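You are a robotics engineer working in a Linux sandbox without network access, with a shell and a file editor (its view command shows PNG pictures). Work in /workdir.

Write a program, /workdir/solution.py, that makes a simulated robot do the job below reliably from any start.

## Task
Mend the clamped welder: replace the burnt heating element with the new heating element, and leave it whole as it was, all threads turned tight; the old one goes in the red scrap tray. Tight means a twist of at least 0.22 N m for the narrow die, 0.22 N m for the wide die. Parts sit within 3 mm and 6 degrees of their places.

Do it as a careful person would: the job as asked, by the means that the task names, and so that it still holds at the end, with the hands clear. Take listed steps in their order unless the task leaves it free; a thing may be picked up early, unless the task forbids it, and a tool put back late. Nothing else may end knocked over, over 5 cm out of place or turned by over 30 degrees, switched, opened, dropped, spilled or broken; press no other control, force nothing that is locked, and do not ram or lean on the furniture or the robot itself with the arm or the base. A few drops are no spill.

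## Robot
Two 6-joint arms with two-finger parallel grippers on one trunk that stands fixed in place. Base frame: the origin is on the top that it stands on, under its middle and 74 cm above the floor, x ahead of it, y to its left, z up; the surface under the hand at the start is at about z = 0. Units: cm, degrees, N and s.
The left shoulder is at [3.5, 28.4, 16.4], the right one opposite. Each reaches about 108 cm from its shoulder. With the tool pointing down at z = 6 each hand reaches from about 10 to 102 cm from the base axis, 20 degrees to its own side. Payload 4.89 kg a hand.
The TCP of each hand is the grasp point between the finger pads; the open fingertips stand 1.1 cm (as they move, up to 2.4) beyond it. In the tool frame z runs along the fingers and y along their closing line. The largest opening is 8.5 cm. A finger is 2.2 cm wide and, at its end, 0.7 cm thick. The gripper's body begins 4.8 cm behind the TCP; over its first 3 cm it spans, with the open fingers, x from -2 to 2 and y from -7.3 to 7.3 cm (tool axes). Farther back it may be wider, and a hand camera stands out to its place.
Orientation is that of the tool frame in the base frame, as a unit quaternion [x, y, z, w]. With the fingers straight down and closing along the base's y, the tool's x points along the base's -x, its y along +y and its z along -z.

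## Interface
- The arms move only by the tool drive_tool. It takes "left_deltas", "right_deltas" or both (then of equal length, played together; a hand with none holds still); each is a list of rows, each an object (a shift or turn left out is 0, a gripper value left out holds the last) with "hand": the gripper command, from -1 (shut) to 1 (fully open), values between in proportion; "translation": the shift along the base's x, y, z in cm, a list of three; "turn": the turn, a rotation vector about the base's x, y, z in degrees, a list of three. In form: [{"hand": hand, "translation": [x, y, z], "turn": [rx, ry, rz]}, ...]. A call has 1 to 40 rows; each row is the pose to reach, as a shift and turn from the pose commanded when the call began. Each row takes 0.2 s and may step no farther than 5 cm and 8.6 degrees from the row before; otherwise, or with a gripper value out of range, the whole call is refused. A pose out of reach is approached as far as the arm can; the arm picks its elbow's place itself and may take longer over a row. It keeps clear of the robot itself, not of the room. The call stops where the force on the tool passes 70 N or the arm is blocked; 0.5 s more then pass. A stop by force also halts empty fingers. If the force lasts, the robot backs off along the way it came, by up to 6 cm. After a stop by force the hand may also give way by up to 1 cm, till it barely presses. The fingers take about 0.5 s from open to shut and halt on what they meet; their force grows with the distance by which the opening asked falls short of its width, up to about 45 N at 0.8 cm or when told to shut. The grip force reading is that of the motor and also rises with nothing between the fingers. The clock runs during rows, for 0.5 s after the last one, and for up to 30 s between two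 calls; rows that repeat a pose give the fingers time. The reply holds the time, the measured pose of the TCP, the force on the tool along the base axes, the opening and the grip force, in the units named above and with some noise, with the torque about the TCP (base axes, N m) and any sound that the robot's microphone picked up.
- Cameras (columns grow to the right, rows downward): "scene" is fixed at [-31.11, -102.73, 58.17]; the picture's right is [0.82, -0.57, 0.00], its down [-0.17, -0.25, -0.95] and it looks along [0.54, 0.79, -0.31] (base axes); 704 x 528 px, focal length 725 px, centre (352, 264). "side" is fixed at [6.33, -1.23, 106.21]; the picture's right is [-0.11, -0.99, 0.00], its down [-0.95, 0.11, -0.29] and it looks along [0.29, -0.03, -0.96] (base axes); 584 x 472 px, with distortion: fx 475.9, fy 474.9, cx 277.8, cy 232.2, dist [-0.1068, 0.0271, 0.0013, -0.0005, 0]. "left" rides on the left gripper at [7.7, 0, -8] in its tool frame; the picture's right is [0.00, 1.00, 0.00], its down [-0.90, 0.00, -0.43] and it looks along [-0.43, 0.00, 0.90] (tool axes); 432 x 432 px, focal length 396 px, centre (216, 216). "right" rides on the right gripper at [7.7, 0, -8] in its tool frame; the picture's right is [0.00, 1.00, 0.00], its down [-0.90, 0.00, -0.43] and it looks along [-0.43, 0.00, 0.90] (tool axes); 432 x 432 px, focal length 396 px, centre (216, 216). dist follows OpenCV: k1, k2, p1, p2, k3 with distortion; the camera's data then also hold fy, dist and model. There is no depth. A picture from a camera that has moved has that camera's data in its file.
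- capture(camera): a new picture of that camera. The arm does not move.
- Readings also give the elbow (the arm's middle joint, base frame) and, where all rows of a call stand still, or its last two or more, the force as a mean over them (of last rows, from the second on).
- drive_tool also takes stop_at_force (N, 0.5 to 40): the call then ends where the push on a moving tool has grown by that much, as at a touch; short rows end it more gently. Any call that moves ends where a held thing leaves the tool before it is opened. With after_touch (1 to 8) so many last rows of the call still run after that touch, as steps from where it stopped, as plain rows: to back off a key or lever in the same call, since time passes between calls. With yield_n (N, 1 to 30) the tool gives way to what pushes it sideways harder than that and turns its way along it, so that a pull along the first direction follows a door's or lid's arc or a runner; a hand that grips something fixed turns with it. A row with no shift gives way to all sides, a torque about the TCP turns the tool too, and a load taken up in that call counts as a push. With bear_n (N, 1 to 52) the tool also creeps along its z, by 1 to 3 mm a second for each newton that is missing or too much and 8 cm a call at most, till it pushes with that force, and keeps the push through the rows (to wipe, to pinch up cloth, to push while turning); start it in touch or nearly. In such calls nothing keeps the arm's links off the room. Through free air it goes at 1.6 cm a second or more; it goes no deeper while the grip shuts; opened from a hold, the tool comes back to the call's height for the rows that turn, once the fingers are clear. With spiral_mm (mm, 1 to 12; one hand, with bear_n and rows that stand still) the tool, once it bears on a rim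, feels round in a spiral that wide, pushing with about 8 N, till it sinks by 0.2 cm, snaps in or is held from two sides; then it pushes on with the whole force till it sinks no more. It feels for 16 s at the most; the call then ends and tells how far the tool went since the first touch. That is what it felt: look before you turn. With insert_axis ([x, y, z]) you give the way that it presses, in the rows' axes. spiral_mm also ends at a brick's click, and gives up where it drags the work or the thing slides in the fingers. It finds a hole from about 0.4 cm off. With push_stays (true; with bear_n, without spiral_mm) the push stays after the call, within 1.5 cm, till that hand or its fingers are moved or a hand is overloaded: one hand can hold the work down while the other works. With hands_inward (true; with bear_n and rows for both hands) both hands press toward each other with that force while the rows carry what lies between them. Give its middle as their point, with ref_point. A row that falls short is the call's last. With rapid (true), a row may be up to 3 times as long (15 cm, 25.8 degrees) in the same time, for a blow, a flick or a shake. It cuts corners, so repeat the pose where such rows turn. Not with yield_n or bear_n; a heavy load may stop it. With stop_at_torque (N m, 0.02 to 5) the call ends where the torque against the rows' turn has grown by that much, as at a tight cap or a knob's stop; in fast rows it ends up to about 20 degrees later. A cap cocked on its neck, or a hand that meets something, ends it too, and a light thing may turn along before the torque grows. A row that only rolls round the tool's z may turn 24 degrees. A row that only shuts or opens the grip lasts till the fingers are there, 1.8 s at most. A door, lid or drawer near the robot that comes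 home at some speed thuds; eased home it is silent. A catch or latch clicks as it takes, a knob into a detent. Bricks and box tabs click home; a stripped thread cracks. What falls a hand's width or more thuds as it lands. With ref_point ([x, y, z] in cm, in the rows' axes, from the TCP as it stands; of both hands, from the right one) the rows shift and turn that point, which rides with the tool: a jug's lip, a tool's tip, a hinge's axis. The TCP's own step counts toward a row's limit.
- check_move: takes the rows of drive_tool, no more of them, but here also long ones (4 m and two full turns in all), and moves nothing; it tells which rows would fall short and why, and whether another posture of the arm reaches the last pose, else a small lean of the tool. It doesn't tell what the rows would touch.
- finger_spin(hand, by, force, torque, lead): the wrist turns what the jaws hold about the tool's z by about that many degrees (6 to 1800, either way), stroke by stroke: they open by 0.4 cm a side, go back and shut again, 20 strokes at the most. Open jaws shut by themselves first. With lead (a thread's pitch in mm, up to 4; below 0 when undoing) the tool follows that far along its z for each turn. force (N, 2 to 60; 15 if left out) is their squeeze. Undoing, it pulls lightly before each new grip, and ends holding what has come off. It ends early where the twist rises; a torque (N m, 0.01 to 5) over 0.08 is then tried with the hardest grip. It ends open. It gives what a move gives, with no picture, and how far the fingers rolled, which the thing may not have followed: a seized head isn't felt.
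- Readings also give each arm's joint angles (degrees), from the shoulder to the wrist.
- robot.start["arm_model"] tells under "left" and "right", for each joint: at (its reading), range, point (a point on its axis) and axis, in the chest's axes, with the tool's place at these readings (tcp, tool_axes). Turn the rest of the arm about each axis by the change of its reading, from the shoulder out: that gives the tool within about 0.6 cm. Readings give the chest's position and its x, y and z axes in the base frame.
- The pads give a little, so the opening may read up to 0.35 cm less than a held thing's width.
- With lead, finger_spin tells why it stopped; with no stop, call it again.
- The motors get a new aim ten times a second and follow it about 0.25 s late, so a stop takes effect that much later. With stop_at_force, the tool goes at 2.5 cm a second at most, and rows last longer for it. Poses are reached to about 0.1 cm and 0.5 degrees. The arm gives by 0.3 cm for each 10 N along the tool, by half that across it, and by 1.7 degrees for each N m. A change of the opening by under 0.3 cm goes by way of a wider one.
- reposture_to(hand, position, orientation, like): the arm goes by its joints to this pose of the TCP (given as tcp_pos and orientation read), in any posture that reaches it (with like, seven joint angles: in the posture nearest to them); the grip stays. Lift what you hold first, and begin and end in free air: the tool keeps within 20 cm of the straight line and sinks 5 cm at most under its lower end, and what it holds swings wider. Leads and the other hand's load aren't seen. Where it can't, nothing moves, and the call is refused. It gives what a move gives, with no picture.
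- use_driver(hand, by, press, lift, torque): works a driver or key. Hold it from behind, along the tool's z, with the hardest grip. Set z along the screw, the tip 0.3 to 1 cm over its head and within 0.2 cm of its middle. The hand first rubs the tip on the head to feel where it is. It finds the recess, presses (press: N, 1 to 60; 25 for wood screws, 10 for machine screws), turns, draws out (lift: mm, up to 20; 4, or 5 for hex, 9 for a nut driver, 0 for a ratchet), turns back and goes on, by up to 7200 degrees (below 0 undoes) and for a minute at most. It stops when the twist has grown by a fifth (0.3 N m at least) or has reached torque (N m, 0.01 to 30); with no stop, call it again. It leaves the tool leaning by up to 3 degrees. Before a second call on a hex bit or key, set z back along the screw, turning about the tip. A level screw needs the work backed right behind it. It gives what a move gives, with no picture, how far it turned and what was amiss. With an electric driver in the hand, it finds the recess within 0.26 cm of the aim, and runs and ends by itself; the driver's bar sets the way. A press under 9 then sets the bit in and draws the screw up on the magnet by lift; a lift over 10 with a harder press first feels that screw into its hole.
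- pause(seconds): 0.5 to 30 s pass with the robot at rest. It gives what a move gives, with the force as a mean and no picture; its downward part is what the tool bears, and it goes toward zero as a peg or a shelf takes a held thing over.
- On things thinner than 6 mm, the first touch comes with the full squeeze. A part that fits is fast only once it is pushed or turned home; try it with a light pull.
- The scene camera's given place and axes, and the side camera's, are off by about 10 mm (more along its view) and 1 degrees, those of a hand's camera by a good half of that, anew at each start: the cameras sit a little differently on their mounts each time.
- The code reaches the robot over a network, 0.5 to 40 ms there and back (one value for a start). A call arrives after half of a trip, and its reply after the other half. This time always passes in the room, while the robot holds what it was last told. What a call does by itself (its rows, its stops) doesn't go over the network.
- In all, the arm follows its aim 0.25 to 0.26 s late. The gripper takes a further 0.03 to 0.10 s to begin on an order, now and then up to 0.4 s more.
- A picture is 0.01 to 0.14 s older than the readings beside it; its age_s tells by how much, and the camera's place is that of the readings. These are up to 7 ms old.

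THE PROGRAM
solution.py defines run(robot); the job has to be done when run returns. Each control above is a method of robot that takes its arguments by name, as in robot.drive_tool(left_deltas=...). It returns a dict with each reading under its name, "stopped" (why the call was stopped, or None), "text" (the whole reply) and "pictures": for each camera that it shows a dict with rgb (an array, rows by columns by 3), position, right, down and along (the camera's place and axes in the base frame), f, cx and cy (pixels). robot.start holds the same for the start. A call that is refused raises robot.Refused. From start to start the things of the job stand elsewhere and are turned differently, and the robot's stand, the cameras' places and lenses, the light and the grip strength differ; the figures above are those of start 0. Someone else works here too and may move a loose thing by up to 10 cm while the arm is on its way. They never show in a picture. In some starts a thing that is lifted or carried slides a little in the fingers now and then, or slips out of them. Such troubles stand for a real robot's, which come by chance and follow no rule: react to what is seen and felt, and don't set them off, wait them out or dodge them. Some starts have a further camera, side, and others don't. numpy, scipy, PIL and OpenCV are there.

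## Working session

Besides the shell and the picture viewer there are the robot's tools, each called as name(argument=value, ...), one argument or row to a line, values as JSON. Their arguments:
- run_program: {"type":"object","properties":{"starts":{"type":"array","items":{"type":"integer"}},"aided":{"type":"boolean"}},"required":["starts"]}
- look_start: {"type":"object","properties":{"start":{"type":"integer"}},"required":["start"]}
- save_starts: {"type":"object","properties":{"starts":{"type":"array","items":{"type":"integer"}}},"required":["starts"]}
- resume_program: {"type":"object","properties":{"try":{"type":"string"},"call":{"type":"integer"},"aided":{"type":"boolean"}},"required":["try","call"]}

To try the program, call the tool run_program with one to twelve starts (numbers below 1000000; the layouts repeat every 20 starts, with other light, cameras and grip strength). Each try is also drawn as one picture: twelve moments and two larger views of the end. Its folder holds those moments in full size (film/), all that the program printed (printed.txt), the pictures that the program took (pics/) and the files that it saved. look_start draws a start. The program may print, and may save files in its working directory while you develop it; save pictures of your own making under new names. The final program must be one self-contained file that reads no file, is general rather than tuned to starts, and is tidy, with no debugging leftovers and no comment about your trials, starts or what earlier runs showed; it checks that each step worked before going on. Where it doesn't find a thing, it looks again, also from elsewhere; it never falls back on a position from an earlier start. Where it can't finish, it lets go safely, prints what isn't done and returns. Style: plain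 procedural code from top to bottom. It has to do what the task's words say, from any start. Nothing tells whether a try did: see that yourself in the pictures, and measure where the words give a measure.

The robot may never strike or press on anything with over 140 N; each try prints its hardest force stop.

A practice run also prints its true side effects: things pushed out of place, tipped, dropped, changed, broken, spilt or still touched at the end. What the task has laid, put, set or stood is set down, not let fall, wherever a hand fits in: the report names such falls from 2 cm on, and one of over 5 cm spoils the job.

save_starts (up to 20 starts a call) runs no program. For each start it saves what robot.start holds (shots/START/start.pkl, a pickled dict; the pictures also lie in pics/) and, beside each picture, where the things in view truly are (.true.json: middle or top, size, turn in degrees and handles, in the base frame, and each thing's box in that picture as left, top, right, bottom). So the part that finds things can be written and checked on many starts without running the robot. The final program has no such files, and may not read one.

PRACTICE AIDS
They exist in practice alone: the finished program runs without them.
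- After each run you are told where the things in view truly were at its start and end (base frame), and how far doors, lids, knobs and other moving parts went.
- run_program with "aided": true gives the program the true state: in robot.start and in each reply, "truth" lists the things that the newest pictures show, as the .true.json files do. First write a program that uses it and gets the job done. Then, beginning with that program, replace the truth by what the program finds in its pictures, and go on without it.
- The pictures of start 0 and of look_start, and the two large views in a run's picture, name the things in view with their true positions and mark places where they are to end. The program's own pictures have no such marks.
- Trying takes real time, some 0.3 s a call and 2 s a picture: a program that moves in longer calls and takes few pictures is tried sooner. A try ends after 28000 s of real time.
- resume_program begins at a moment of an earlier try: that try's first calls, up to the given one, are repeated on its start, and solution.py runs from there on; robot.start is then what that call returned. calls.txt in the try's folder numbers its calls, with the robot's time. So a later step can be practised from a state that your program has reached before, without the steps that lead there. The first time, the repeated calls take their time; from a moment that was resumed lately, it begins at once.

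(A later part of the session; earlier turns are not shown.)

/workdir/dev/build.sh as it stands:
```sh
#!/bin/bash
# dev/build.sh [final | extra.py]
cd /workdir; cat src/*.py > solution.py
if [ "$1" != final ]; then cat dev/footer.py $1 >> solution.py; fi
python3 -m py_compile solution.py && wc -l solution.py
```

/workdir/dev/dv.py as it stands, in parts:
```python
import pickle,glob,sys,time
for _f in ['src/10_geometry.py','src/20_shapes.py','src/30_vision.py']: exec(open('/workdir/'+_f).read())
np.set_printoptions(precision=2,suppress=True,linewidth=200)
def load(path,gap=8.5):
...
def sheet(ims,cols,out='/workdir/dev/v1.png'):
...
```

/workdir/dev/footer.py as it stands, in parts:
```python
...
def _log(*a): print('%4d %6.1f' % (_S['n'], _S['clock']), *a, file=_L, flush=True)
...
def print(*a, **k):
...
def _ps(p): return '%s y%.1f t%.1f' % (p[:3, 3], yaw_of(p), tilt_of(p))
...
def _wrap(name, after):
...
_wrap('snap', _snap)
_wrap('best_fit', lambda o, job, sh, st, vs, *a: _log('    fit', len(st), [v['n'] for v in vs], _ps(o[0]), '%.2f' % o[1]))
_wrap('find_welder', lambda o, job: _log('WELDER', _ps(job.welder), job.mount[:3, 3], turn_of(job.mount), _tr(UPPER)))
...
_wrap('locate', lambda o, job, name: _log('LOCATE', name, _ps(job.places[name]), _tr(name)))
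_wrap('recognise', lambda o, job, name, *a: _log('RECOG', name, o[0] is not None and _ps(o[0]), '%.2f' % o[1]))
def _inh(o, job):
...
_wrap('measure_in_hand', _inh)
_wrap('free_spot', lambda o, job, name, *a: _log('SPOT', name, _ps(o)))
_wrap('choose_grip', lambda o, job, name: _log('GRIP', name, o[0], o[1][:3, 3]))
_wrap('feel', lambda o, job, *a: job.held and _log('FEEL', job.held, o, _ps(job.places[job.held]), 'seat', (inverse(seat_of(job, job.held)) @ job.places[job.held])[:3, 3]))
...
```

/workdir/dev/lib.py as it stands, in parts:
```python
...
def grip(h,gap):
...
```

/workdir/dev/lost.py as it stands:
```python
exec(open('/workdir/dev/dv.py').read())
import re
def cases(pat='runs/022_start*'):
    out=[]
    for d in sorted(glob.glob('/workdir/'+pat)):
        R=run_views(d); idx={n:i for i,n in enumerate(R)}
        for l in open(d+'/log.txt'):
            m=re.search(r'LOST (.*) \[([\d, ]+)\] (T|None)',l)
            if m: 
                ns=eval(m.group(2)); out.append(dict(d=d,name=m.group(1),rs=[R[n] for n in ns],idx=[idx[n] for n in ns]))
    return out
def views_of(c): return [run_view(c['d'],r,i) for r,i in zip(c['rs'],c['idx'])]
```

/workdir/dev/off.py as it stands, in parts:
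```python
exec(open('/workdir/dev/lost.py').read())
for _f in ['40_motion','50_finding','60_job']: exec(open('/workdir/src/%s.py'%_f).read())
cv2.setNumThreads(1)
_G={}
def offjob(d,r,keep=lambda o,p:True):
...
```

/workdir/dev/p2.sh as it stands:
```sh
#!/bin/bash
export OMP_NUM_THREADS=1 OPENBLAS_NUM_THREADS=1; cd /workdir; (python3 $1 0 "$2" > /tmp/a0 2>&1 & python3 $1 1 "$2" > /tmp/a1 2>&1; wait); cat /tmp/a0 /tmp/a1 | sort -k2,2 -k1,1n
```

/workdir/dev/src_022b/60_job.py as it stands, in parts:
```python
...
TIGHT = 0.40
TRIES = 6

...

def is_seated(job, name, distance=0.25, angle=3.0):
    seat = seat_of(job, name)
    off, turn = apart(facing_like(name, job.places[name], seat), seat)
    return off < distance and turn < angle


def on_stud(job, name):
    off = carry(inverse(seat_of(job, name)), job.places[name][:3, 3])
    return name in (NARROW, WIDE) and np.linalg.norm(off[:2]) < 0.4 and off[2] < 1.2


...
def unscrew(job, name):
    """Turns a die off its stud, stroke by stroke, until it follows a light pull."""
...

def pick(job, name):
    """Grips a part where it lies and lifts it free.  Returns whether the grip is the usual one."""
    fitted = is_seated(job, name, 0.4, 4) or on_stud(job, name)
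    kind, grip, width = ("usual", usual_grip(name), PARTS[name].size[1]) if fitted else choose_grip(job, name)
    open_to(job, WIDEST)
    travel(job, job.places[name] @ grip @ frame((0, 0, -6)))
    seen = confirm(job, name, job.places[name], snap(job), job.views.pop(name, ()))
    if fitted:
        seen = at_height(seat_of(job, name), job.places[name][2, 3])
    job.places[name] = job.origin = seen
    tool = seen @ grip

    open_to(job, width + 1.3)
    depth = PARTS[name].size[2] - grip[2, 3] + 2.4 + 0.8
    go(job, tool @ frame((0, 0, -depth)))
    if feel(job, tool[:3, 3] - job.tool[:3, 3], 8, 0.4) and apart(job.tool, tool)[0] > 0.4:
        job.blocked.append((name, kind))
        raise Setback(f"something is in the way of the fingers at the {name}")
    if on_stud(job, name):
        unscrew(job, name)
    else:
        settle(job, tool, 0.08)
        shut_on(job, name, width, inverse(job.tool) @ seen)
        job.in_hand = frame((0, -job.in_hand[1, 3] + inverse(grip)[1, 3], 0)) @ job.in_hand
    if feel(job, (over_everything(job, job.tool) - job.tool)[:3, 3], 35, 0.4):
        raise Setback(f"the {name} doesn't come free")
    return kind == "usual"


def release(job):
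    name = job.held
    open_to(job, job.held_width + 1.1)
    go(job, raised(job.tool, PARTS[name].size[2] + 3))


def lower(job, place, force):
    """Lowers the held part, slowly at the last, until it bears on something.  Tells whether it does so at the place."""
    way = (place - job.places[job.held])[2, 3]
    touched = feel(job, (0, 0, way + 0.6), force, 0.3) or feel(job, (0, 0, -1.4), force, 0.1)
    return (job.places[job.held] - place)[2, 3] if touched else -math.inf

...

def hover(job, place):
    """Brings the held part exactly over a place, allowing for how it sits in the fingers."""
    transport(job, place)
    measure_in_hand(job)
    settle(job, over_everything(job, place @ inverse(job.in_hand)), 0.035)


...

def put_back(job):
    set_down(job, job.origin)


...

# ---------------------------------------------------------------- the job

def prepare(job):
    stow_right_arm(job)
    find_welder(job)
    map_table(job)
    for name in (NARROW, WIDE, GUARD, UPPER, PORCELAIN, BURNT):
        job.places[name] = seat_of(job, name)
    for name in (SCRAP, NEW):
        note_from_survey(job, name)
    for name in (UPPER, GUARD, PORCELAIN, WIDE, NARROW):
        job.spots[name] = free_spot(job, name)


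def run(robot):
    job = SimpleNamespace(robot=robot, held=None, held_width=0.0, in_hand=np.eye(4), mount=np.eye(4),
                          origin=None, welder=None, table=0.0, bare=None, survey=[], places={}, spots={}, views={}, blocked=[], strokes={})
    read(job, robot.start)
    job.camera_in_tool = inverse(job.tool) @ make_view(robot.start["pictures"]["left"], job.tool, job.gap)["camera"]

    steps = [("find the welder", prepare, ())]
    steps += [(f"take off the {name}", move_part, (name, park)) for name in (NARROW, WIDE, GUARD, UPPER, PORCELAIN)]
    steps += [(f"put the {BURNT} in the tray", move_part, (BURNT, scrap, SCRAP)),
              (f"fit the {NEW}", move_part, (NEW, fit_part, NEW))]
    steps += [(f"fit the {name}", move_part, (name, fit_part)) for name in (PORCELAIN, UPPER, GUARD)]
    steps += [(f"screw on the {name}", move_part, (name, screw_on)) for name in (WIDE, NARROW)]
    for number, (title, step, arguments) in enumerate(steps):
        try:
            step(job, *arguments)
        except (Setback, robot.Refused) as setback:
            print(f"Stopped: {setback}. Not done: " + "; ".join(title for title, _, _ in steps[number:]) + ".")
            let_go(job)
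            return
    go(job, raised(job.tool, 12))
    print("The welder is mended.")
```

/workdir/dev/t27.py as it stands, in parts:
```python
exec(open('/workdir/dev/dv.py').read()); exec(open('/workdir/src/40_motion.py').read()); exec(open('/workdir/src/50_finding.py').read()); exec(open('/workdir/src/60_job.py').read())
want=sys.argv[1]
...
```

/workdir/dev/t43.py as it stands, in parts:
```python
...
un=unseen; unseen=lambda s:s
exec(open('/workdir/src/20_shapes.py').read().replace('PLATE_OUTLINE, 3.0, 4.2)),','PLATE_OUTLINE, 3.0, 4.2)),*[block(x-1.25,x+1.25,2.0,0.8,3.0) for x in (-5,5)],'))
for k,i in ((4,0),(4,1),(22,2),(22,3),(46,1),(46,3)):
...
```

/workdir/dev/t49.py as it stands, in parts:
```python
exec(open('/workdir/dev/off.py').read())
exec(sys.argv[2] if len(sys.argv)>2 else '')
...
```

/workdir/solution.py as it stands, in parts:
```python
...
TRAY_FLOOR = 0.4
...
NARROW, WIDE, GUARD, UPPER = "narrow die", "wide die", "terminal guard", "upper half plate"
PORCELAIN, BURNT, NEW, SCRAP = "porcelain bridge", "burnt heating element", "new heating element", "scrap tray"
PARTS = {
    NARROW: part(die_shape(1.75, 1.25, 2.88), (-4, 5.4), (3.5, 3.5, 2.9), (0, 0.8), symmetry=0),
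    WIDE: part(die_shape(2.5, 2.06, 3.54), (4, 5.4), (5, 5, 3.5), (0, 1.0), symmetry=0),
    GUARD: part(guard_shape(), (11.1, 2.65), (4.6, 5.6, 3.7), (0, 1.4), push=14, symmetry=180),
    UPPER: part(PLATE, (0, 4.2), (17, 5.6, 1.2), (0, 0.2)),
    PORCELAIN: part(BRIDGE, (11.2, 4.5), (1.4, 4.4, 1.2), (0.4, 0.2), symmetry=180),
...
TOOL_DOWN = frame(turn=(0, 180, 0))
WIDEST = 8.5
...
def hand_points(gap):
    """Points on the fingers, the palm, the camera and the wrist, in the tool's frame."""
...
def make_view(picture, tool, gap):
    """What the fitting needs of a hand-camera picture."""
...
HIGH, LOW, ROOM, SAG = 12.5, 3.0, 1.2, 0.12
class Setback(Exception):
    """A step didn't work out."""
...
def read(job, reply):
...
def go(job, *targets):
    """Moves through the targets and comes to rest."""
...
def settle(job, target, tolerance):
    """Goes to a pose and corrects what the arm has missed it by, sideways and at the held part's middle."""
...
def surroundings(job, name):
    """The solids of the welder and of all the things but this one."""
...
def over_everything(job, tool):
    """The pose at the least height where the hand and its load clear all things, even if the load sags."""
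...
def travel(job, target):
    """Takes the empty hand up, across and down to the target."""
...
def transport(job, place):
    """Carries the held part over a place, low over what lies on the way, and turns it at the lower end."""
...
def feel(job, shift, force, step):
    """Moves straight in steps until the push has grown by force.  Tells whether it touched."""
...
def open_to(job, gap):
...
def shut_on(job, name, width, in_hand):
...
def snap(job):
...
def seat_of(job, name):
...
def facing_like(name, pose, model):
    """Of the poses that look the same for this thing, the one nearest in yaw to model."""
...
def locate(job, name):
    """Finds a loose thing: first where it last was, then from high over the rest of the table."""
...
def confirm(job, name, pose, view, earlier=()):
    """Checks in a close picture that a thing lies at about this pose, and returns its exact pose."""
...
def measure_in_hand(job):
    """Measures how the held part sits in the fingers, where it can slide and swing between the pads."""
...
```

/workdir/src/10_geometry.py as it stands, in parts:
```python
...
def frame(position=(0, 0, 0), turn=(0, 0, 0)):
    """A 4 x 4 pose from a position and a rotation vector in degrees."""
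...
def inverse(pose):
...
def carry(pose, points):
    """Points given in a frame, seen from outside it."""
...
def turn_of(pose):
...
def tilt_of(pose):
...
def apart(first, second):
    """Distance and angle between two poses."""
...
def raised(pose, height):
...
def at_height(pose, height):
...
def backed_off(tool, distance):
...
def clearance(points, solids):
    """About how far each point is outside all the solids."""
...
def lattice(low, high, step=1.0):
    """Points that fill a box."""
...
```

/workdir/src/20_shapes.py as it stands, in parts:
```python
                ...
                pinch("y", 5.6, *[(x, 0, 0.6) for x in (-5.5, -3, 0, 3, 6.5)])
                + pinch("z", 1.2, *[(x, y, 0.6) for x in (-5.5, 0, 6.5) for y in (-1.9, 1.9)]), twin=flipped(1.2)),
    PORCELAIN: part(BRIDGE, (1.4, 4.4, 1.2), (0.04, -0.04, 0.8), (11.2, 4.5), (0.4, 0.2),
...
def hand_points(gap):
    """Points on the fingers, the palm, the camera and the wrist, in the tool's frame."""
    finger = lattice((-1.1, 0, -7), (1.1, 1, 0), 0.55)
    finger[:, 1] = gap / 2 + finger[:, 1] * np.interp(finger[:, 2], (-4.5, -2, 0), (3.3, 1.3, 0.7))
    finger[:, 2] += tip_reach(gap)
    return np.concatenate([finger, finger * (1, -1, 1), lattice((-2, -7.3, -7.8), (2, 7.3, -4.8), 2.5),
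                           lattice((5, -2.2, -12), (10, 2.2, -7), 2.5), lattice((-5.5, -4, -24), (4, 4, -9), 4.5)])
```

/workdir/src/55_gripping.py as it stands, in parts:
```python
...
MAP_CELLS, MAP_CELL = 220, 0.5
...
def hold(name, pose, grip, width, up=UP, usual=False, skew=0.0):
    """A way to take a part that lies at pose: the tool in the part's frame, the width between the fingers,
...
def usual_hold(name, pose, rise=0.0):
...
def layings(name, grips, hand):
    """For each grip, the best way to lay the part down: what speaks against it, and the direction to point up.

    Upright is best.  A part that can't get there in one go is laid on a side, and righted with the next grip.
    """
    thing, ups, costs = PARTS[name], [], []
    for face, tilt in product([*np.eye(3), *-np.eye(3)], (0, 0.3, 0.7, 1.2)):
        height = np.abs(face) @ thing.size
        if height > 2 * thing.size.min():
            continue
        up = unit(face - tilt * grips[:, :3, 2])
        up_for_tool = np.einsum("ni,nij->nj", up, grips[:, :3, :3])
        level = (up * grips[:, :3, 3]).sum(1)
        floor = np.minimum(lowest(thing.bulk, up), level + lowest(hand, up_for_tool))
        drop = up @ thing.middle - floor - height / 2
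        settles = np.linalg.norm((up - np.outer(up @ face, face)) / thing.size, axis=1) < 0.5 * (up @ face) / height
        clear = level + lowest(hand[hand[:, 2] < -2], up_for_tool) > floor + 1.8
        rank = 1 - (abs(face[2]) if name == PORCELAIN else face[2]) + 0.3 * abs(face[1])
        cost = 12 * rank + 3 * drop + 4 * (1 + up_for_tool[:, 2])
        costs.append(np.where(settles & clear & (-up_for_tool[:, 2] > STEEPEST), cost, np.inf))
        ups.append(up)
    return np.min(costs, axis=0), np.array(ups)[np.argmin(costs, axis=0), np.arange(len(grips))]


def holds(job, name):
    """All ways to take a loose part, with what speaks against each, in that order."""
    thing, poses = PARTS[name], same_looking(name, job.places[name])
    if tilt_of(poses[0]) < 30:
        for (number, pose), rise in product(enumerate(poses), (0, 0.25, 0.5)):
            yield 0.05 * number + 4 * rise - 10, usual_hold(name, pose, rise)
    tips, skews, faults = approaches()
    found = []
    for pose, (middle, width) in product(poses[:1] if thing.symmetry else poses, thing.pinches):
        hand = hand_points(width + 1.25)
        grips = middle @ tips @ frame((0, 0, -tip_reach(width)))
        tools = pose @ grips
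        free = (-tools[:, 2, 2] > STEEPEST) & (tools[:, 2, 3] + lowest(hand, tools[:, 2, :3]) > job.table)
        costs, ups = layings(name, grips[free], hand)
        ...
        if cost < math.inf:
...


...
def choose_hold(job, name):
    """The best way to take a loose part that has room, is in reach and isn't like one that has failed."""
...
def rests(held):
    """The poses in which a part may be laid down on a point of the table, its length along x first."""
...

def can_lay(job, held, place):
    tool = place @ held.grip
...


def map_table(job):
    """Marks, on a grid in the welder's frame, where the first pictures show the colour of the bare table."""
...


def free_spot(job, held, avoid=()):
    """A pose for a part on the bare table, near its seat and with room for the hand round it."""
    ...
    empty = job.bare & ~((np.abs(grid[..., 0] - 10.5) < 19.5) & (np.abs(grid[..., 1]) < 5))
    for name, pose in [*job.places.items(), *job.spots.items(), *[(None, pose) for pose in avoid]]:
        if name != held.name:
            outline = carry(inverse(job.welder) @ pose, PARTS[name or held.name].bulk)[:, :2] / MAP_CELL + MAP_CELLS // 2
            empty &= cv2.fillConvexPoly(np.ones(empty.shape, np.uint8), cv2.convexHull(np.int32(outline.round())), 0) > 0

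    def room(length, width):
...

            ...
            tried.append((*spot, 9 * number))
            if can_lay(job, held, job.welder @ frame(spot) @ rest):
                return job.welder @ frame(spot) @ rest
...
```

```bash
cd /workdir; python3 - <<'E'
s=open('src/55_gripping.py').read()
s=s.replace('''        for (number, pose), rise in product(enumerate(poses), (0, 0.25, 0.5)):''','''        for rise, (number, pose) in product((0, 0.25, 0.5), enumerate(poses)):''')
a=s.index('def can_lay'); b=s.index('def map_table')
s=s[:a]+'''def can_lay(job, held, place, margin):
    """Whether the arm can lay a part down in this pose, with this margin round the hand."""
    tool = place @ held.grip
    room = clearance(carry(raised(tool, 0.6), hand_points(held.opening)), surroundings(job, held.name)).min()
    return room > margin and reachable(job, tool) and reachable(job, raised(tool, 10))


'''+s[b:]
s=s.replace("can_lay(job, held, job.welder @ frame(spot) @ rest)","can_lay(job, held, job.welder @ frame(spot) @ rest, 0.8)")
s=s.replace('''    for name, pose in [*job.places.items(), *job.spots.items(), *[(None, pose) for pose in avoid]]:
        if name != held.name:
            outline = carry(inverse(job.welder) @ pose, PARTS[name or held.name].bulk)[:, :2] / MAP_CELL + MAP_CELLS // 2
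            empty &= cv2.fillConvexPoly(np.ones(empty.shape, np.uint8), cv2.convexHull(np.int32(outline.round())), 0) > 0
''','''    taken = [*job.places.items(), *job.spots.items()] if held.usual else job.places.items()
    for name, pose in [entry for entry in taken if entry[0] != held.name] + [(held.name, pose) for pose in avoid]:
        outline = carry(inverse(job.welder) @ pose, PARTS[name].bulk)[:, :2] / MAP_CELL + MAP_CELLS // 2
        empty &= cv2.fillConvexPoly(np.ones(empty.shape, np.uint8), cv2.convexHull(np.int32(outline.round())), 0) > 0
''')
open('src/55_gripping.py','w').write(s)

s=open('src/60_job.py').read()
a=s.index('TRIES = 6'); b=s.index('def is_seated')
s=s[:a]+'TRIES = 10\n\n\n'+s[b:]
s=s.replace('''    off = carry(inverse(seat_of(job, name)), job.places[name][:3, 3])
    return name in (NARROW, WIDE) and np.linalg.norm(off[:2]) < 0.4 and off[2] < 1.2
''','''    off = inverse(seat_of(job, name)) @ job.places[name]
    return name in (NARROW, WIDE) and np.linalg.norm(off[:2, 3]) < 0.4 and off[2, 3] < 1.2 and tilt_of(off) < 8
''')
a=s.index('def pick('); b=s.index('def hover(')
s=s[:a]+'''def pick(job, name):
    """Grips a part where it lies and lifts it free."""
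    fitted = is_seated(job, name, 0.4, 4) or on_stud(job, name)
    seat = at_height(seat_of(job, name), job.places[name][2, 3])
    job.hold = held = usual_hold(name, seat) if fitted else choose_hold(job, name)
    job.failed.append(held.pose @ held.grip)
    open_to(job, WIDEST)
    travel(job, backed_off(held.pose @ held.grip, 6))
    seen = confirm(job, name, held.pose, snap(job), job.views.pop(name, ()))
    job.places[name] = seat if fitted else seen
    tool = job.places[name] @ held.grip

    open_to(job, held.opening)
    go(job, backed_off(tool, 4))
    if feel(job, tool[:3, 3] - job.tool[:3, 3], 8, 0.4) and apart(job.tool, tool)[0] > 0.4:
        raise Setback(f"something is in the way of the fingers at the {name}")
    if on_stud(job, name):
        unscrew(job, name)
    else:
        settle(job, tool, 0.08)
        in_hand = inverse(job.tool) @ job.places[name]
        in_hand[1, 3] = inverse(held.grip)[1, 3]
        shut_on(job, name, held.width, in_hand, 0.4 + abs(held.skew) / 25)
    rise = (over_everything(job, job.tool) - job.tool)[2, 3]
    if feel(job, job.tool[:3, 2] * np.clip(rise / job.tool[2, 2], -8, -0.4), 35, 0.4):
        raise Setback(f"the {name} doesn't come free")
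    job.failed.pop()


def release(job):
    open_to(job, job.held_width + 1.1)
    go(job, backed_off(job.tool, 6))
    open_to(job, WIDEST)


def lower(job, place, force):
    """Lowers the held part, slowly at the last, until it bears on something.  Returns how far over the place that is."""
    way = (place - job.places[job.held])[2, 3]
    touched = feel(job, (0, 0, min(way + 0.6, -0.1)), force, 0.3) or feel(job, (0, 0, -2.2), force, 0.1)
    return (job.places[job.held] - place)[2, 3] if touched else -math.inf


def set_down(job, place):
    """Carries the held part over a place and lowers it until it stands there.  Tells whether that worked."""
    name, exact = job.held, job.hold.usual
    transport(job, place)
    if exact:
        measure_in_hand(job)
        transport(job, place)
    if abs(lower(job, place, 3.5)) > (0.5 if exact else 1.5):
        return False
    release(job)
    job.places[name] = confirm(job, name, place, snap(job)) if exact else place
    return True


def park(job):
    """Sets the held part down on a free spot of the table."""
    name, tried = job.held, []
    while len(tried) < 3:
        tried.append(free_spot(job, job.hold, tried))
        if set_down(job, tried[-1]):
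            job.spots[name] = job.places[name]
            return
    raise Setback(f"the {name} can't be set down")


def scrap(job):
    """Lays the held element into the tray."""
    name, tray = job.held, facing_like(SCRAP, job.places[SCRAP], job.welder)
    for rest in rests(job.hold)[:2]:
        rest = raised(rest, TRAY_FLOOR)
        if can_lay(job, job.hold, tray @ rest, 0.1):
            transport(job, tray @ rest)
            job.places[SCRAP] = tray = confirm(job, SCRAP, tray, snap(job), job.views.pop(SCRAP, ()))
            if set_down(job, tray @ rest):
                return
    raise Setback(f"the {name} doesn't go into the tray")


'''+s[b:]
a=s.index('def put_back('); b=s.index('# ---------------------------------------------------------------- the job')
s=s[:a]+'''def lower_and_release(job):
    feel(job, (0, 0, job.table - job.tool[2, 3]), 5, 0.4)
    release(job)


def let_go(job):
    """Empties the hand in the safest way that works, and lifts it."""
    if job.held:
        job.hold.usual = False
        in_place = on_stud(job, job.held) or is_seated(job, job.held, 0.6, 6)
        for way in (release if in_place else park, lower_and_release, release):
            if job.held:
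                with suppress(Setback):
                    way(job)
    with suppress(Setback):
        clear = backed_off(job.tool, 4)
        go(job, clear, at_height(clear, max(clear[2, 3], job.table + HIGH)))


def move_part(job, name, put, *sought):
    """Finds the sought things, picks a part and puts it with the given step.

    A part that can't be taken with its usual grip is first laid on the table; after a setback all is sought anew.
    """
    for attempt in range(TRIES):
        try:
            for thing in dict.fromkeys([*sought, name] if attempt else sought):
                locate(job, thing)
            pick(job, name)
            if job.hold.usual or put is scrap:
                put(job)
                return
            park(job)
        except Setback as setback:
            print(f"setback: {setback}")
            let_go(job)
    raise Setback(f"too many setbacks with the {name}")


'''+s[b:]
s=s.replace("job.spots[name] = free_spot(job, name)","job.spots[name] = free_spot(job, usual_hold(name, job.places[name]))")
a=s.index('def run(robot)'); b=s.index('    steps = [("find')
s=s[:a]+'''def new_job(robot):
    """All that is known of the arm, the held part and the things on the table."""
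    job = SimpleNamespace(
        robot=robot, chance=np.random.default_rng(0), mount=np.eye(4), grey=None, survey=[], views={},
        welder=None, table=0.0, bare=None, places={}, spots={}, strokes={}, failed=[],
        held=None, hold=None, held_width=0.0, in_hand=np.eye(4))
    read(job, robot.start)
    job.camera_in_tool = inverse(job.tool) @ make_view(robot.start["pictures"]["left"], job.tool, job.gap)["camera"]
    return job


def run(robot):
    job = new_job(robot)
'''+s[b:]
open('src/60_job.py','w').write(s)

s=open('dev/footer.py').read()
s=s.replace("""_wrap('recognise', lambda o, job, name, *a: _log('RECOG', name, o[0] is not None and _ps(o[0]), '%.2f' % o[1]))""",
"""_wrap('recognise', lambda o, job, name, vs, *a: _log('RECOG', name, [v['n'] for v in vs], _ps(o.pose), '%.2f %.0f' % (o.score, o.evidence)))
_wrap('spot', lambda o, job, name, *a: _log('SEEN', name, _ps(o.pose), '%.2f %.0f' % (o.score, o.evidence)))""")
s=s.replace("lambda o, job, name, *a: _log('SPOT', name, _ps(o))","lambda o, job, h, *a: _log('SPOT', h.name, _ps(o), 'tool', _ps(o @ h.grip @ TOOL_DOWN))")
s=s.replace("_wrap('choose_grip', lambda o, job, name: _log('GRIP', name, o[0], o[1][:3, 3]))","_wrap('choose_hold', lambda o, job, name: _log('GRIP', name, o.usual, 'w', o.width, 'skew', o.skew, 'up', o.up, 'tool', _ps(o.pose @ o.grip @ TOOL_DOWN)))")
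s=s.replace("_wrap('best_fit', lambda o, job, sh, st, vs, *a: _log(","_wrap('best_fit', lambda o, job, sh, st, vs, *a: len(vs) != 4 and _log(")
open('dev/footer.py','w').write(s)
s=open('dev/off.py').read()
s=s.replace("'50_finding','60_job'","'50_finding','55_gripping','60_job'").replace("blocked=[]","failed=[],spots={}")
open('dev/off.py','w').write(s)
s=open('dev/dv.py').read()
s=s.replace("['src/10_geometry.py'","['src/00_head.py','src/10_geometry.py'"); open('dev/dv.py','w').write(s)
E
head -c 900 src/10_geometry.py | head -12; cat src/00_head.py; dev/build.sh; python3 -m pyflakes solution.py 2>/dev/null | head
cat > dev/t51.py <<'E'
# planner on the drop dataset with true poses
exec(open('/workdir/dev/off.py').read())
exec(sys.argv[2] if len(sys.argv)>2 else '')
C=cases(); TR={**pickle.load(open('/workdir/dev/tru0.pkl','rb')),**pickle.load(open('/workdir/dev/tru1.pkl','rb'))}
reachable=arm_has_room
for k in range(int(sys.argv[1]),len(C),2):
    if k not in TR: continue
    c=C[k]; name=c['name']; r=c['rs'][-1]
    job=offjob(c['d'],r,lambda o,p: o in (name,SCRAP,NEW) or apart(p,r['welder']@PARTS[o].seat)[0]<0.1)
    p=TR[k]; p=p[0] if isinstance(p,(tuple,list)) else p
    job.places[name]=facing_like(name,p,job.welder); t0=time.time()
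    try:
        h=choose_hold(job,name); tool=h.pose@h.grip
        o='u%d w%.1f sk%d up%s lean%.0f/%.0f'%(h.usual,h.width,h.skew,h.up.round(1),tilt_of(tool@TOOL_DOWN),tilt_of(rests(h)[0]@h.grip@TOOL_DOWN))
    except Setback as e: o='NONE'
    print(k,name[:6],'up',p[2,:3].round(1),'->',o,'%.0fs'%(time.time()-t0),flush=True)
E
dev/p2.sh dev/t51.py
```

```text
import math
from contextlib import suppress
from types import SimpleNamespace

import cv2
import numpy as np
from scipy import fft, ndimage
from scipy.spatial.transform import Rotation


# ---------------------------------------------------------------- poses

"""Replaces the burnt heating element of the clamped welder, with the left arm and its camera.

The dies, the terminal guard, the upper half plate and the porcelain bridge come off and wait on
the table; the burnt element goes into the scrap tray; the new one goes in and the rest goes back
in the leaflet's order.  Things are found by fitting edge models of them to the pictures.
Units are cm, degrees and N; poses are 4 x 4 matrices in the base frame.
"""
1552 solution.py
  File "/workdir/dev/t51.py", line 13, in <module>
  File "/workdir/dev/t51.py", line 13, in <module>
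  File "<string>", line 104, in choose_hold
  File "<string>", line 104, in choose_hold
  File "<string>", line 37, in approaches
  File "<string>", line 37, in approaches
  File "<string>", line 80, in holds
  File "<string>", line 80, in holds
Traceback (most recent call last):
Traceback (most recent call last):
NameError: name 'product' is not defined. Did you mean: 'project'?
NameError: name 'product' is not defined. Did you mean: 'project'?
    h=choose_hold(job,name); tool=h.pose@h.grip
    h=choose_hold(job,name); tool=h.pose@h.grip
```

```bash
cd /workdir; sed -i 's/^from contextlib import suppress/from contextlib import suppress\nfrom itertools import product, repeat/; s/^from scipy.spatial.transform/from scipy.spatial import ConvexHull\nfrom scipy.spatial.transform/' src/10_geometry.py; dev/p2.sh dev/t51.py
```

```text
5 burnt  up [0.2 0.2 1. ] -> u1 w4.8 sk0 up[0. 0. 1.] lean16/0 0s
11 burnt  up [-0.   0.5  0.9] -> u1 w4.8 sk0 up[0. 0. 1.] lean30/0 0s
23 burnt  up [-0.  0.  1.] -> u1 w4.8 sk0 up[0. 0. 1.] lean1/0 0s
29 burnt  up [0.1 0.9 0.4] -> u0 w0.5 sk0 up[0. 0. 1.] lean42/25 0s
35 burnt  up [0.1 0.2 1. ] -> u1 w4.8 sk0 up[0. 0. 1.] lean11/0 0s
41 burnt  up [-0.   0.7  0.8] -> u0 w0.5 sk0 up[0. 0. 1.] lean21/20 0s
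47 burnt  up [0.  1.  0.3] -> u0 w0.5 sk0 up[0. 0. 1.] lean39/35 0s
53 burnt  up [-0.  0.  1.] -> u1 w4.8 sk0 up[0. 0. 1.] lean1/0 0s
59 burnt  up [0.  0.9 0.3] -> u0 w0.5 sk0 up[0. 0. 1.] lean47/25 0s
65 burnt  up [ 0.1  0.7 -0.7] -> u0 w0.5 sk0 up[0.  0.6 0.8] lean47/55 0s
0 narrow up [-0. -1. -0.] -> u0 w3.5 sk0 up[0. 0. 1.] lean40/50 2s
6 narrow up [-0. -0. -1.] -> u0 w3.5 sk0 up[1. 0. 0.] lean44/45 3s
12 narrow up [-0. -0. -1.] -> u0 w3.5 sk0 up[-1. -0. -0.] lean45/45 3s
18 narrow up [ 0. -1. -0.] -> u0 w3.5 sk0 up[0. 0. 1.] lean40/50 2s
30 narrow up [-0. -0. -1.] -> u0 w3.5 sk0 up[1. 0. 0.] lean45/45 3s
36 narrow up [-0. -0. -1.] -> u0 w3.5 sk0 up[-1.  -0.  -0.2] lean25/51 5s
42 narrow up [ 0.2 -0.  -1. ] -> u0 w3.5 sk0 up[-1. -0. -0.] lean29/50 2s
48 narrow up [-0.1 -0.1 -1. ] -> u0 w3.5 sk0 up[-1.  0. -0.] lean40/40 2s
54 narrow up [-0.  0.  1.] -> u1 w3.5 sk0 up[0. 0. 1.] lean1/0 0s
60 narrow up [-0.  0. -1.] -> u0 w3.5 sk0 up[1. 0. 0.] lean45/45 3s
4 porcel up [-1.  0.  0.] -> u0 w4.4 sk-12 up[ 0.2  0.1 -1. ] lean33/48 2s
10 porcel up [-1.   0.   0.1] -> u0 w4.4 sk0 up[ 0.5 -0.  -0.9] lean38/25 0s
22 porcel up [ 1. -0.  0.] -> u0 w4.4 sk0 up[-0.5 -0.  -0.9] lean20/42 0s
28 porcel up [ 0.6  0.1 -0.8] -> u0 w4.4 sk0 up[-0. -0. -1.] lean21/15 0s
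34 porcel up [0. 1. 0.] -> u0 w1.4 sk0 up[-0.  -0.2  1. ] lean28/47 0s
40 porcel up [-1.  0.  0.] -> u0 w4.4 sk0 up[-0.4 -0.  -0.9] lean26/39 1s
46 porcel up [0.1 0.  1. ] -> NONE 20s
52 porcel up [ 0.1 -0.   1. ] -> u1 w4.4 sk0 up[0. 0. 1.] lean5/0 0s
58 porcel up [1. 0. 0.] -> u0 w4.4 sk0 up[-0.4 -0.  -0.9] lean31/36 0s
64 porcel up [-0.8 -0.  -0.7] -> u0 w4.4 sk0 up[-0.5 -0.  -0.9] lean1/23 2s
2 termin up [ 0.9  0.  -0.3] -> u0 w5.6 sk0 up[-0.2  0.   1. ] lean39/56 0s
8 termin up [-0.  0. -1.] -> u0 w5.6 sk0 up[1. 0. 0.] lean45/45 0s
14 termin up [ 0. -0. -1.] -> u0 w5.6 sk0 up[-1. -0. -0.] lean35/55 0s
20 termin up [ 0.  0. -1.] -> u0 w5.6 sk-12 up[-1.  0. -0.] lean37/56 2s
26 termin up [-0.  0.  1.] -> u0 w4.5 sk0 up[0. 0. 1.] lean1/0 0s
32 termin up [-1. -0. -0.] -> u0 w5.6 sk0 up[0. 0. 1.] lean40/50 0s
38 termin up [ 0. -0. -1.] -> u0 w5.6 sk0 up[-1. -0. -0.] lean35/55 0s
44 termin up [-1. -0. -0.] -> u0 w5.6 sk0 up[0. 0. 1.] lean40/50 0s
50 termin up [ 1.  0. -0.] -> u0 w5.6 sk0 up[0. 0. 1.] lean46/45 0s
56 termin up [-0.  0. -1.] -> u0 w5.6 sk0 up[1. 0. 0.] lean45/45 0s
62 termin up [1. 0. 0.] -> u0 w5.6 sk0 up[0. 0. 1.] lean40/50 0s
3 upper  up [0.3 0.2 0.9] -> u1 w5.6 sk0 up[0. 0. 1.] lean22/0 0s
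9 upper  up [0.  0.8 0.6] -> NONE 36s
21 upper  up [0. 0. 1.] -> u1 w5.6 sk0 up[0. 0. 1.] lean1/0 0s
27 upper  up [ 0.  0. -1.] -> u0 w5.6 sk0 up[-0. -0. -1.] lean0/0 0s
33 upper  up [ 0.2 -0.4  0.9] -> u0 w5.6 sk-24 up[ 0.  -0.1  1. ] lean1/20 26s
39 upper  up [0.  0.2 1. ] -> NONE 13s
45 upper  up [-0.1  0.9 -0.5] -> u0 w1.2 sk0 up[0.  0.8 0.6] lean31/40 0s
51 upper  up [-0.   0.2  1. ] -> NONE 15s
57 upper  up [-0.   0.6 -0.8] -> u0 w1.2 sk-12 up[0.  0.8 0.5] lean40/45 0s
63 upper  up [0.3 0.2 0.9] -> u1 w5.6 sk0 up[0. 0. 1.] lean21/0 0s
1 wide d up [-0. -0. -1.] -> u0 w5.0 sk0 up[1. 0. 0.] lean45/45 2s
7 wide d up [ 0. -0.  1.] -> u1 w5.0 sk0 up[0. 0. 1.] lean0/0 0s
13 wide d up [ 0.  0. -1.] -> u0 w5.0 sk0 up[1. 0. 0.] lean45/45 2s
19 wide d up [ 0.1 -1.  -0. ] -> u0 w5.0 sk0 up[0. 0. 1.] lean45/45 2s
31 wide d up [ 0. -0.  1.] -> u1 w5.0 sk0 up[0. 0. 1.] lean0/0 0s
37 wide d up [-0.  0. -1.] -> u0 w5.0 sk0 up[-1. -0. -0.] lean45/45 2s
43 wide d up [-0.2 -0.3  0.9] -> u1 w5.0 sk0 up[0. 0. 1.] lean21/0 0s
49 wide d up [ 0.3 -1.   0. ] -> u0 w5.0 sk0 up[-0.2 -0.   1. ] lean25/51 2s
61 wide d up [ 0.7 -0.7 -0. ] -> u0 w5.0 sk0 up[0. 0. 1.] lean45/45 2s
```

```bash
cd /workdir; cat > /tmp/m.py <<'E'
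exec(open('/workdir/dev/off.py').read())
C=cases(); TR={**pickle.load(open('/workdir/dev/tru0.pkl','rb')),**pickle.load(open('/workdir/dev/tru1.pkl','rb'))}
ims=[]
for k in (9,39,51,46,33):
    c=C[k]; V=views_of(c); p=TR[k]; p=p[0] if isinstance(p,(tuple,list)) else p
    ims.append(cv2.resize(V[2]['rgb'][70:360,70:360,::-1],(432,432)))
    print(k,(inverse(c['rs'][-1]['welder'])@p)[:3,3],turn_of(inverse(c['rs'][-1]['welder'])@p))
im=cv2.imread('/workdir/start0/pics/000_scene.png'); ims.append(cv2.resize(im[0:250,330:580],(432,432)))
sheet(ims,3)
E
python3 /tmp/m.py
```

```text
9 [ 0.17 -4.2   2.28] [54.8  -0.17 -0.25]
39 [ 0.07 -5.66  0.66] [12.05 -0.4   0.49]
51 [ 0.41 -5.54  0.78] [13.79  0.08 -0.53]
46 [ 7.63 -2.86  0.85] [ 5.06 -4.18 87.48]
33 [-0.87 -5.81  3.  ] [-23.55  -8.69  -3.91]
```

View /workdir/dev/v1.png

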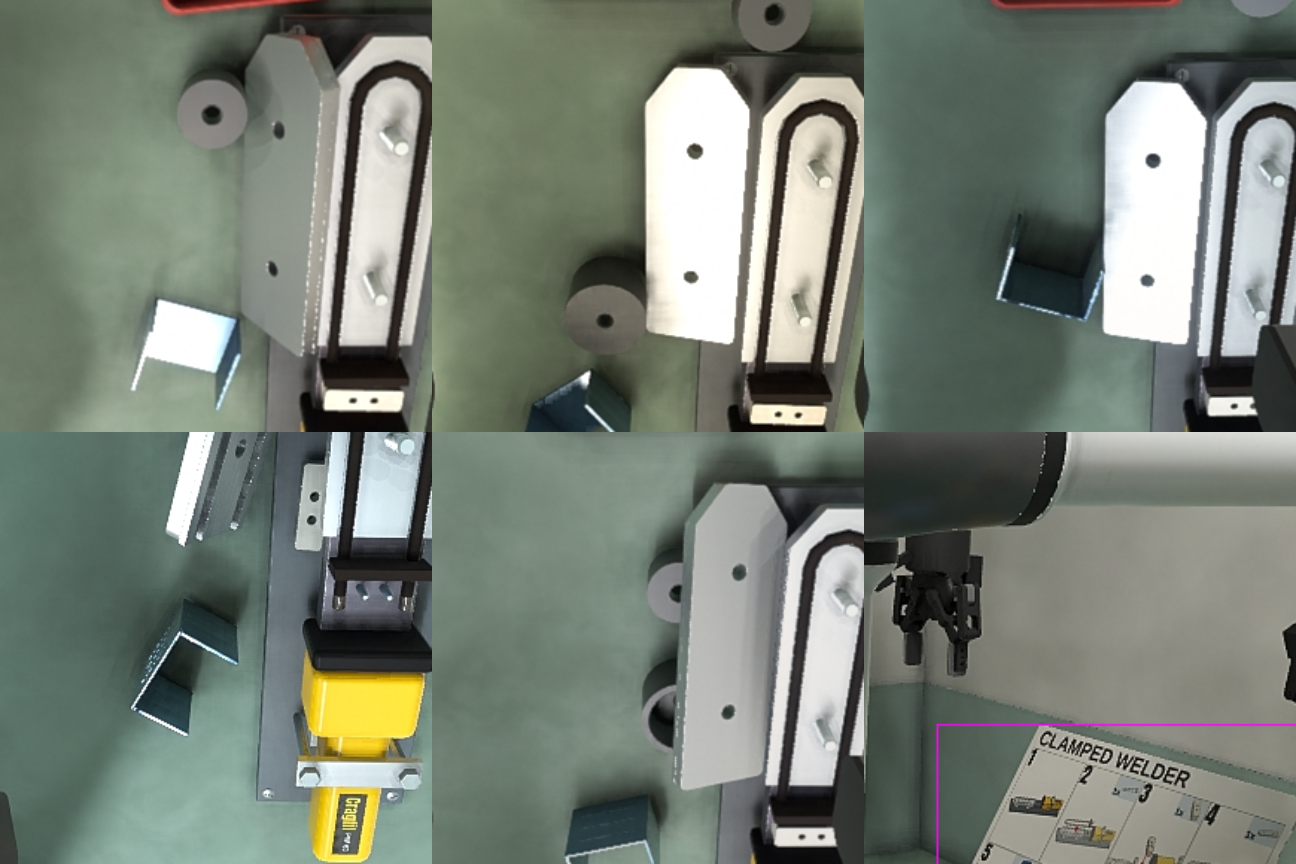

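```bash
cd /workdir; python3 - <<'E'
def sub(path, old, new, count=1):
    s=open(path).read(); assert s.count(old)>=1, (path, old); open(path,'w').write(s.replace(old,new,count))
sub('src/20_shapes.py','''    """Points on the fingers, the palm, the camera and the wrist, in the tool's frame."""''','''    """Points on the fingers and, with some margin, round the palm, the camera and the wrist, in the tool's frame."""''')
sub('src/20_shapes.py','''lattice((-2, -7.3, -7.8), (2, 7.3, -4.8), 2.5),
                           lattice((5, -2.2, -12), (10, 2.2, -7), 2.5), lattice((-5.5, -4, -24), (4, 4, -9), 4.5)])''','''lattice((-2.2, -7.5, -7.8), (2.2, 7.5, -4.6), 2.5),
                           lattice((5, -2.6, -12), (10.6, 2.6, -6.4), 2.5), lattice((-5.5, -4.5, -24), (4.5, 4.5, -9), 4.5)])''')
sub('src/55_gripping.py','> floor + 1.8','> floor + 1.0')
sub('src/20_shapes.py','''for x in (-5.5, 0, 6.5) for y in (-1.9, 1.9)]), twin''','''for x in (-5.5, 0, 6.5) for y in (-1.9, 1.9)], (-8, 0, 0.6)),
                twin''')
E
cat > dev/x3.py <<'E'

# ---- forced drops: DROPS = chance per first carry of each step
import random as _rd
_H = dict(arm=None, left=0, p=globals().get('DROPS', 1.0), only=globals().get('ONLY'))
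_mp0, _drive0, _tp0 = move_part, drive, transport
def move_part(job, name, put, *a):
    _rd.seed(float(job.mount[0, 3]) + len(name) + 7 * len(put.__name__) + ord(name[0]))
    _H['left'] = _rd.random() < _H['p'] and (not _H['only'] or name in _H['only'])
    _H['arm'] = None
    _H['dist'] = _rd.uniform(-1, 10); _H['back'] = put not in (park, scrap)
    return _mp0(job, name, put, *a)
def transport(job, place):
    if _H['left']: _H['left'] = False; _H['arm'] = seat_of(job, job.held)[:2, 3]
    return _tp0(job, place)
def drive(job, rows, **o):
    if _H['arm'] is not None and job.held and not o and 'translation' in rows[0]:
        at = [(frame(job.tool[:3, 3] + r['translation'], r.get('turn', (0, 0, 0))) @ frame(-job.tool[:3, 3]) @ job.tool @ job.in_hand)[:2, 3] for r in rows]
        d = [np.linalg.norm(p - _H['arm']) for p in at]
        k = next((i for i, x in enumerate(d) if (x <= max(_H['dist'], 0.5) if _H['back'] else x >= _H['dist'])), None)
        if k is not None:
            _H['arm'] = None
            rows = [dict(r) for r in rows[:k + 3]]
            rows[k]['hand'] = min(1, 2 * (job.gap + 0.9) / WIDEST - 1)
            name, job.held = job.held, None
            _drive0(job, rows); job.held = name
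            _log('DROP', name, 'at %.1f' % d[k])
            rows = [{'hand': -1.0}]
    return _drive0(job, rows, **o)
_p1 = print
def print(*a, **k):
    if 'file' not in k and str(a[0]).startswith('setback'): _log('PRINT', *a)
    else: _p1(*a, **k)
E
cat > dev/ev.sh <<'E'
#!/bin/bash
# dev/ev.sh rundir : key events
grep -v "  \. \|    fit\| check \|FEEL\|INHAND\|SEEN" $1/log.txt | awk -v a=${2:-0} -v b=${3:-99999} '($1>=a && $1<=b)' | grep -v "CONFIRM.*d \[ *-\?0\.[01].* -\?0\.[01].* -\?0\.[01]" | sed 's/  */ /g; s/heating element//' | cut -c1-${4:-190}
E
chmod +x dev/ev.sh; dev/build.sh
```

```text
1555 solution.py
```

run_program(
  starts=[87,100,94,95],
  aided=true,
)

```text
start 87: the program ran to its end; ended at 194 s after 142 calls; force stops 0; side effects: none; picture: runs/023_start87/film.png
truly, at the start (base frame, cm): new heating element middle [39.3, 25.8, 1.8], turned -179.0 degrees; upper half plate middle [28.2, -3.0, 4.8], turned -90.0 degrees; terminal guard middle [28.2, -14.1, 4.4], turned -90.0 degrees; narrow die middle [28.2, 1.0, 6.9], turned -90.0 degrees; wide die middle [28.2, -7.0, 7.2], turned -90.0 degrees; red scrap tray top [18.7, 21.5, 0.4], turned -90.0 degrees; leaflet middle [46.9, -4.8, 13.3], turned -91.0 degrees
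truly, at the end (base frame, cm): new heating element middle [39.3, 25.8, 1.8], turned -179.0 degrees; upper half plate middle [28.2, -3.0, 4.8], turned -90.0 degrees; terminal guard middle [28.2, -14.1, 4.4], turned -90.0 degrees; narrow die middle [16.2, -1.0, 1.5], turned 14.0 degrees; wide die middle [28.2, -7.0, 7.2], turned -90.0 degrees; red scrap tray top [18.7, 21.5, 0.4], turned -90.0 degrees; leaflet middle [46.9, -4.8, 13.3], turned -91.0 degrees; red scrap tray middle [18.7, 21.5, 1.1], turned -90.0 degrees
setback: there is no room for the narrow die on the table
CRASH ^^^^^^^^^^^^^^^^^^^^^^^^^^^^^^^^^^^^^^^
  File "solution.py", line 560, in swarm
    steps = [1.0, 0.8, 0.7] * (thing.size[0] > 10) + [0.7, 0.6, 0.5, 0.4, 0.3, 0.25, 0.2, 0.15, 0.1]
            ~~~~~~~~~~~~~~~~^~~~~~~~~~~~~~~~~~~~~~
TypeError: can't multiply sequence by non-int of type 'numpy.bool'

t=194

start 100: the program ran to its end; ended at 196 s after 195 calls; force stops 0; side effects: none; picture: runs/023_start100/film.png
truly, at the start (base frame, cm): new heating element middle [47.5, -4.2, 0.9], turned -87.0 degrees; upper half plate middle [38.2, -3.0, 4.8], turned -90.0 degrees; terminal guard middle [38.2, -14.1, 4.4], turned -90.0 degrees; narrow die middle [38.2, 1.0, 6.9], turned -90.0 degrees; wide die middle [38.2, -7.0, 7.2], turned -90.0 degrees; red scrap tray top [28.7, 21.5, 0.4], turned -90.0 degrees; leaflet middle [63.1, -2.0, 13.3], turned -90.0 degrees; red scrap tray middle [28.7, 21.5, 1.1], turned -90.0 degrees
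truly, at the end (base frame, cm): new heating element middle [47.5, -4.2, 0.9], turned -87.0 degrees; upper half plate middle [38.2, -3.0, 4.8], turned -90.0 degrees; terminal guard middle [38.2, -14.1, 4.4], turned -90.0 degrees; narrow die middle [26.2, -1.0, 1.5], turned 11.0 degrees; wide die middle [38.2, -7.0, 7.2], turned -90.0 degrees; red scrap tray top [28.7, 21.5, 0.4], turned -90.0 degrees; red scrap tray middle [28.7, 21.5, 1.1], turned -90.0 degrees; leaflet middle [63.1, -2.0, 13.3], turned -90.0 degrees
setback: there is no room for the narrow die on the table
CRASH ^^^^^^^^^^^^^^^^^^^^^^^^^^^^^^^^^^^^^^^
  File "solution.py", line 560, in swarm
    steps = [1.0, 0.8, 0.7] * (thing.size[0] > 10) + [0.7, 0.6, 0.5, 0.4, 0.3, 0.25, 0.2, 0.15, 0.1]
            ~~~~~~~~~~~~~~~~^~~~~~~~~~~~~~~~~~~~~~
TypeError: can't multiply sequence by non-int of type 'numpy.bool'

t=196

start 94: the program ran to its end; ended at 189 s after 193 calls; force stops 0; side effects: none; picture: runs/023_start94/film.png
truly, at the start (base frame, cm): new heating element middle [42.1, 13.8, 2.0], turned -103.0 degrees; upper half plate middle [38.2, -3.0, 4.8], turned -90.0 degrees; terminal guard middle [38.2, -14.1, 4.4], turned -90.0 degrees; narrow die middle [38.2, 1.0, 6.9], turned -90.0 degrees; wide die middle [38.2, -7.0, 7.2], turned -90.0 degrees; red scrap tray top [28.7, 21.5, 0.4], turned -90.0 degrees; leaflet middle [59.9, 2.9, 13.3], turned -95.0 degrees
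truly, at the end (base frame, cm): new heating element middle [42.1, 13.8, 2.0], turned -103.0 degrees; upper half plate middle [38.2, -3.0, 4.8], turned -90.0 degrees; terminal guard middle [38.2, -14.1, 4.4], turned -90.0 degrees; narrow die middle [25.6, -1.0, 1.5], turned 10.0 degrees; wide die middle [38.2, -7.0, 7.2], turned -90.0 degrees; red scrap tray top [28.7, 21.5, 0.4], turned -90.0 degrees; red scrap tray middle [28.7, 21.5, 1.1], turned -90.0 degrees; leaflet middle [59.9, 2.9, 13.3], turned -95.0 degrees
setback: there is no room for the narrow die on the table
CRASH ^^^^^^^^^^^^^^^^^^^^^^^^^^^^^^^^^^^^^^^
  File "solution.py", line 560, in swarm
    steps = [1.0, 0.8, 0.7] * (thing.size[0] > 10) + [0.7, 0.6, 0.5, 0.4, 0.3, 0.25, 0.2, 0.15, 0.1]
            ~~~~~~~~~~~~~~~~^~~~~~~~~~~~~~~~~~~~~~
TypeError: can't multiply sequence by non-int of type 'numpy.bool'

t=189

start 95: the program ran to its end; ended at 189 s after 201 calls; force stops 0; side effects: none; picture: runs/023_start95/film.png
truly, at the start (base frame, cm): new heating element middle [45.5, 12.0, 1.3], turned -99.0 degrees; upper half plate middle [38.2, -3.0, 4.8], turned -90.0 degrees; terminal guard middle [38.2, -14.1, 4.4], turned -90.0 degrees; narrow die middle [38.2, 1.0, 6.9], turned -90.0 degrees; wide die middle [38.2, -7.0, 7.2], turned -90.0 degrees; red scrap tray top [28.7, 21.5, 0.4], turned -90.0 degrees; leaflet middle [62.5, -9.1, 13.3], turned -89.0 degrees; red scrap tray middle [28.7, 21.5, 1.1], turned -90.0 degrees
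truly, at the end (base frame, cm): new heating element middle [45.5, 12.0, 1.3], turned -99.0 degrees; upper half plate middle [38.2, -3.0, 4.8], turned -90.0 degrees; terminal guard middle [38.2, -14.1, 4.4], turned -90.0 degrees; narrow die middle [26.3, -0.9, 1.5], turned 11.0 degrees; wide die middle [38.2, -7.0, 7.2], turned -90.0 degrees; red scrap tray top [28.7, 21.5, 0.4], turned -90.0 degrees; red scrap tray middle [28.7, 21.5, 1.1], turned -90.0 degrees; leaflet middle [62.5, -9.1, 13.3], turned -89.0 degrees
setback: there is no room for the narrow die on the table
CRASH ^^^^^^^^^^^^^^^^^^^^^^^^^^^^^^^^^^^^^^^
  File "solution.py", line 560, in swarm
    steps = [1.0, 0.8, 0.7] * (thing.size[0] > 10) + [0.7, 0.6, 0.5, 0.4, 0.3, 0.25, 0.2, 0.15, 0.1]
            ~~~~~~~~~~~~~~~~^~~~~~~~~~~~~~~~~~~~~~
TypeError: can't multiply sequence by non-int of type 'numpy.bool'

t=189
```

```bash
cd /workdir; sed -i 's/steps = \[1.0, 0.8, 0.7\] \* (thing.size\[0\] > 10) + \[0.7, 0.6, 0.5, 0.4, 0.3, 0.25, 0.2, 0.15, 0.1\]/steps = [1.0, 0.8, 0.7, 0.7, 0.6, 0.5, 0.4, 0.3, 0.25, 0.2, 0.15, 0.1][0 if thing.size[0] > 10 else 3:]/' src/30_vision.py; dev/ev.sh runs/023_start100 | head -20; grep " check " runs/023_start100/log.txt | sed -n '11,14p'; grep -n "check" runs/023_start100/calls.txt | sed -n '11p' | cut -c1-900
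```

```text
 35 54.5 WELDER [38.21 -2.95 0.04] y-89.9 t0.0 [ 0.39 -0.2 -0.41] [0.33 0.3 0.31] T [38.2, -3.0, 4.8] y-90.0 t0 z[4.2, 5.4]
 37 54.5 SPOT upper half plate [26.21 -2.97 0.03] y-89.9 t0.0 tool [26.21 -2.97 2.21] y-89.9 t0.0
 39 54.5 SPOT terminal guard [ 26.23 -16.47 0.03] y-89.9 t0.0 tool [ 26.23 -16.47 3.41] y-89.9 t0.0
 41 54.5 SPOT porcelain bridge [ 26.24 -22.47 0.03] y-89.9 t0.0 tool [ 26.24 -22.87 2.41] y-89.9 t0.0
 43 54.5 SPOT wide die [16.72 -6.98 0.03] y-89.9 t0.0 tool [16.72 -6.98 3.13] y-89.9 t0.0
 45 54.5 SPOT narrow die [17.21 1.02 0.03] y-89.9 t0.0 tool [17.21 1.02 3.12] y-89.9 t0.0
 47 76.8 CONFIRM narrow die [38.21 1.05 5.45] y-89.9 t0.2 d [-0. 0. 0.01] T [38.2, 1.0, 6.9] y-90.0 t0 z[5.4, 8.3]
 148 160.3 free_spot RAISED there is no room for the narrow die on the table
 148 160.3 PRINT setback: there is no room for the narrow die on the table
 171 160.3 SPOT narrow die [26.21 -0.97 0.03] y90.1 t0.0 tool [26.21 -0.97 3.12] y90.1 t0.0
 195 195.7 Traceback (most recent call last):
  93  160.3 check left hand would fall short: row 7, 8, 9 (row 7: joint 6 at its end (1 is at the shoulder); short by 1.5 cm and 173.0 degrees; another posture of the arm reaches
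  94  160.3 check left hand would fall short: row 7, 8, 9 (row 7: joint 6 at its end (1 is at the shoulder); short by 1.5 cm and 171.0 degrees; another posture of the arm reaches
  95  160.3 check left hand would fall short: row 7, 8, 9 (row 7: joint 6 at its end (1 is at the shoulder); short by 1.5 cm and 168.0 degrees; another posture of the arm reaches
  96  160.3 check left hand would fall short: row 7, 8, 9 (row 7: joint 6 at its end (1 is at the shoulder); short by 1.5 cm and 166.0 degrees; another posture of the arm reaches
93:93 160.4 s check_move
```

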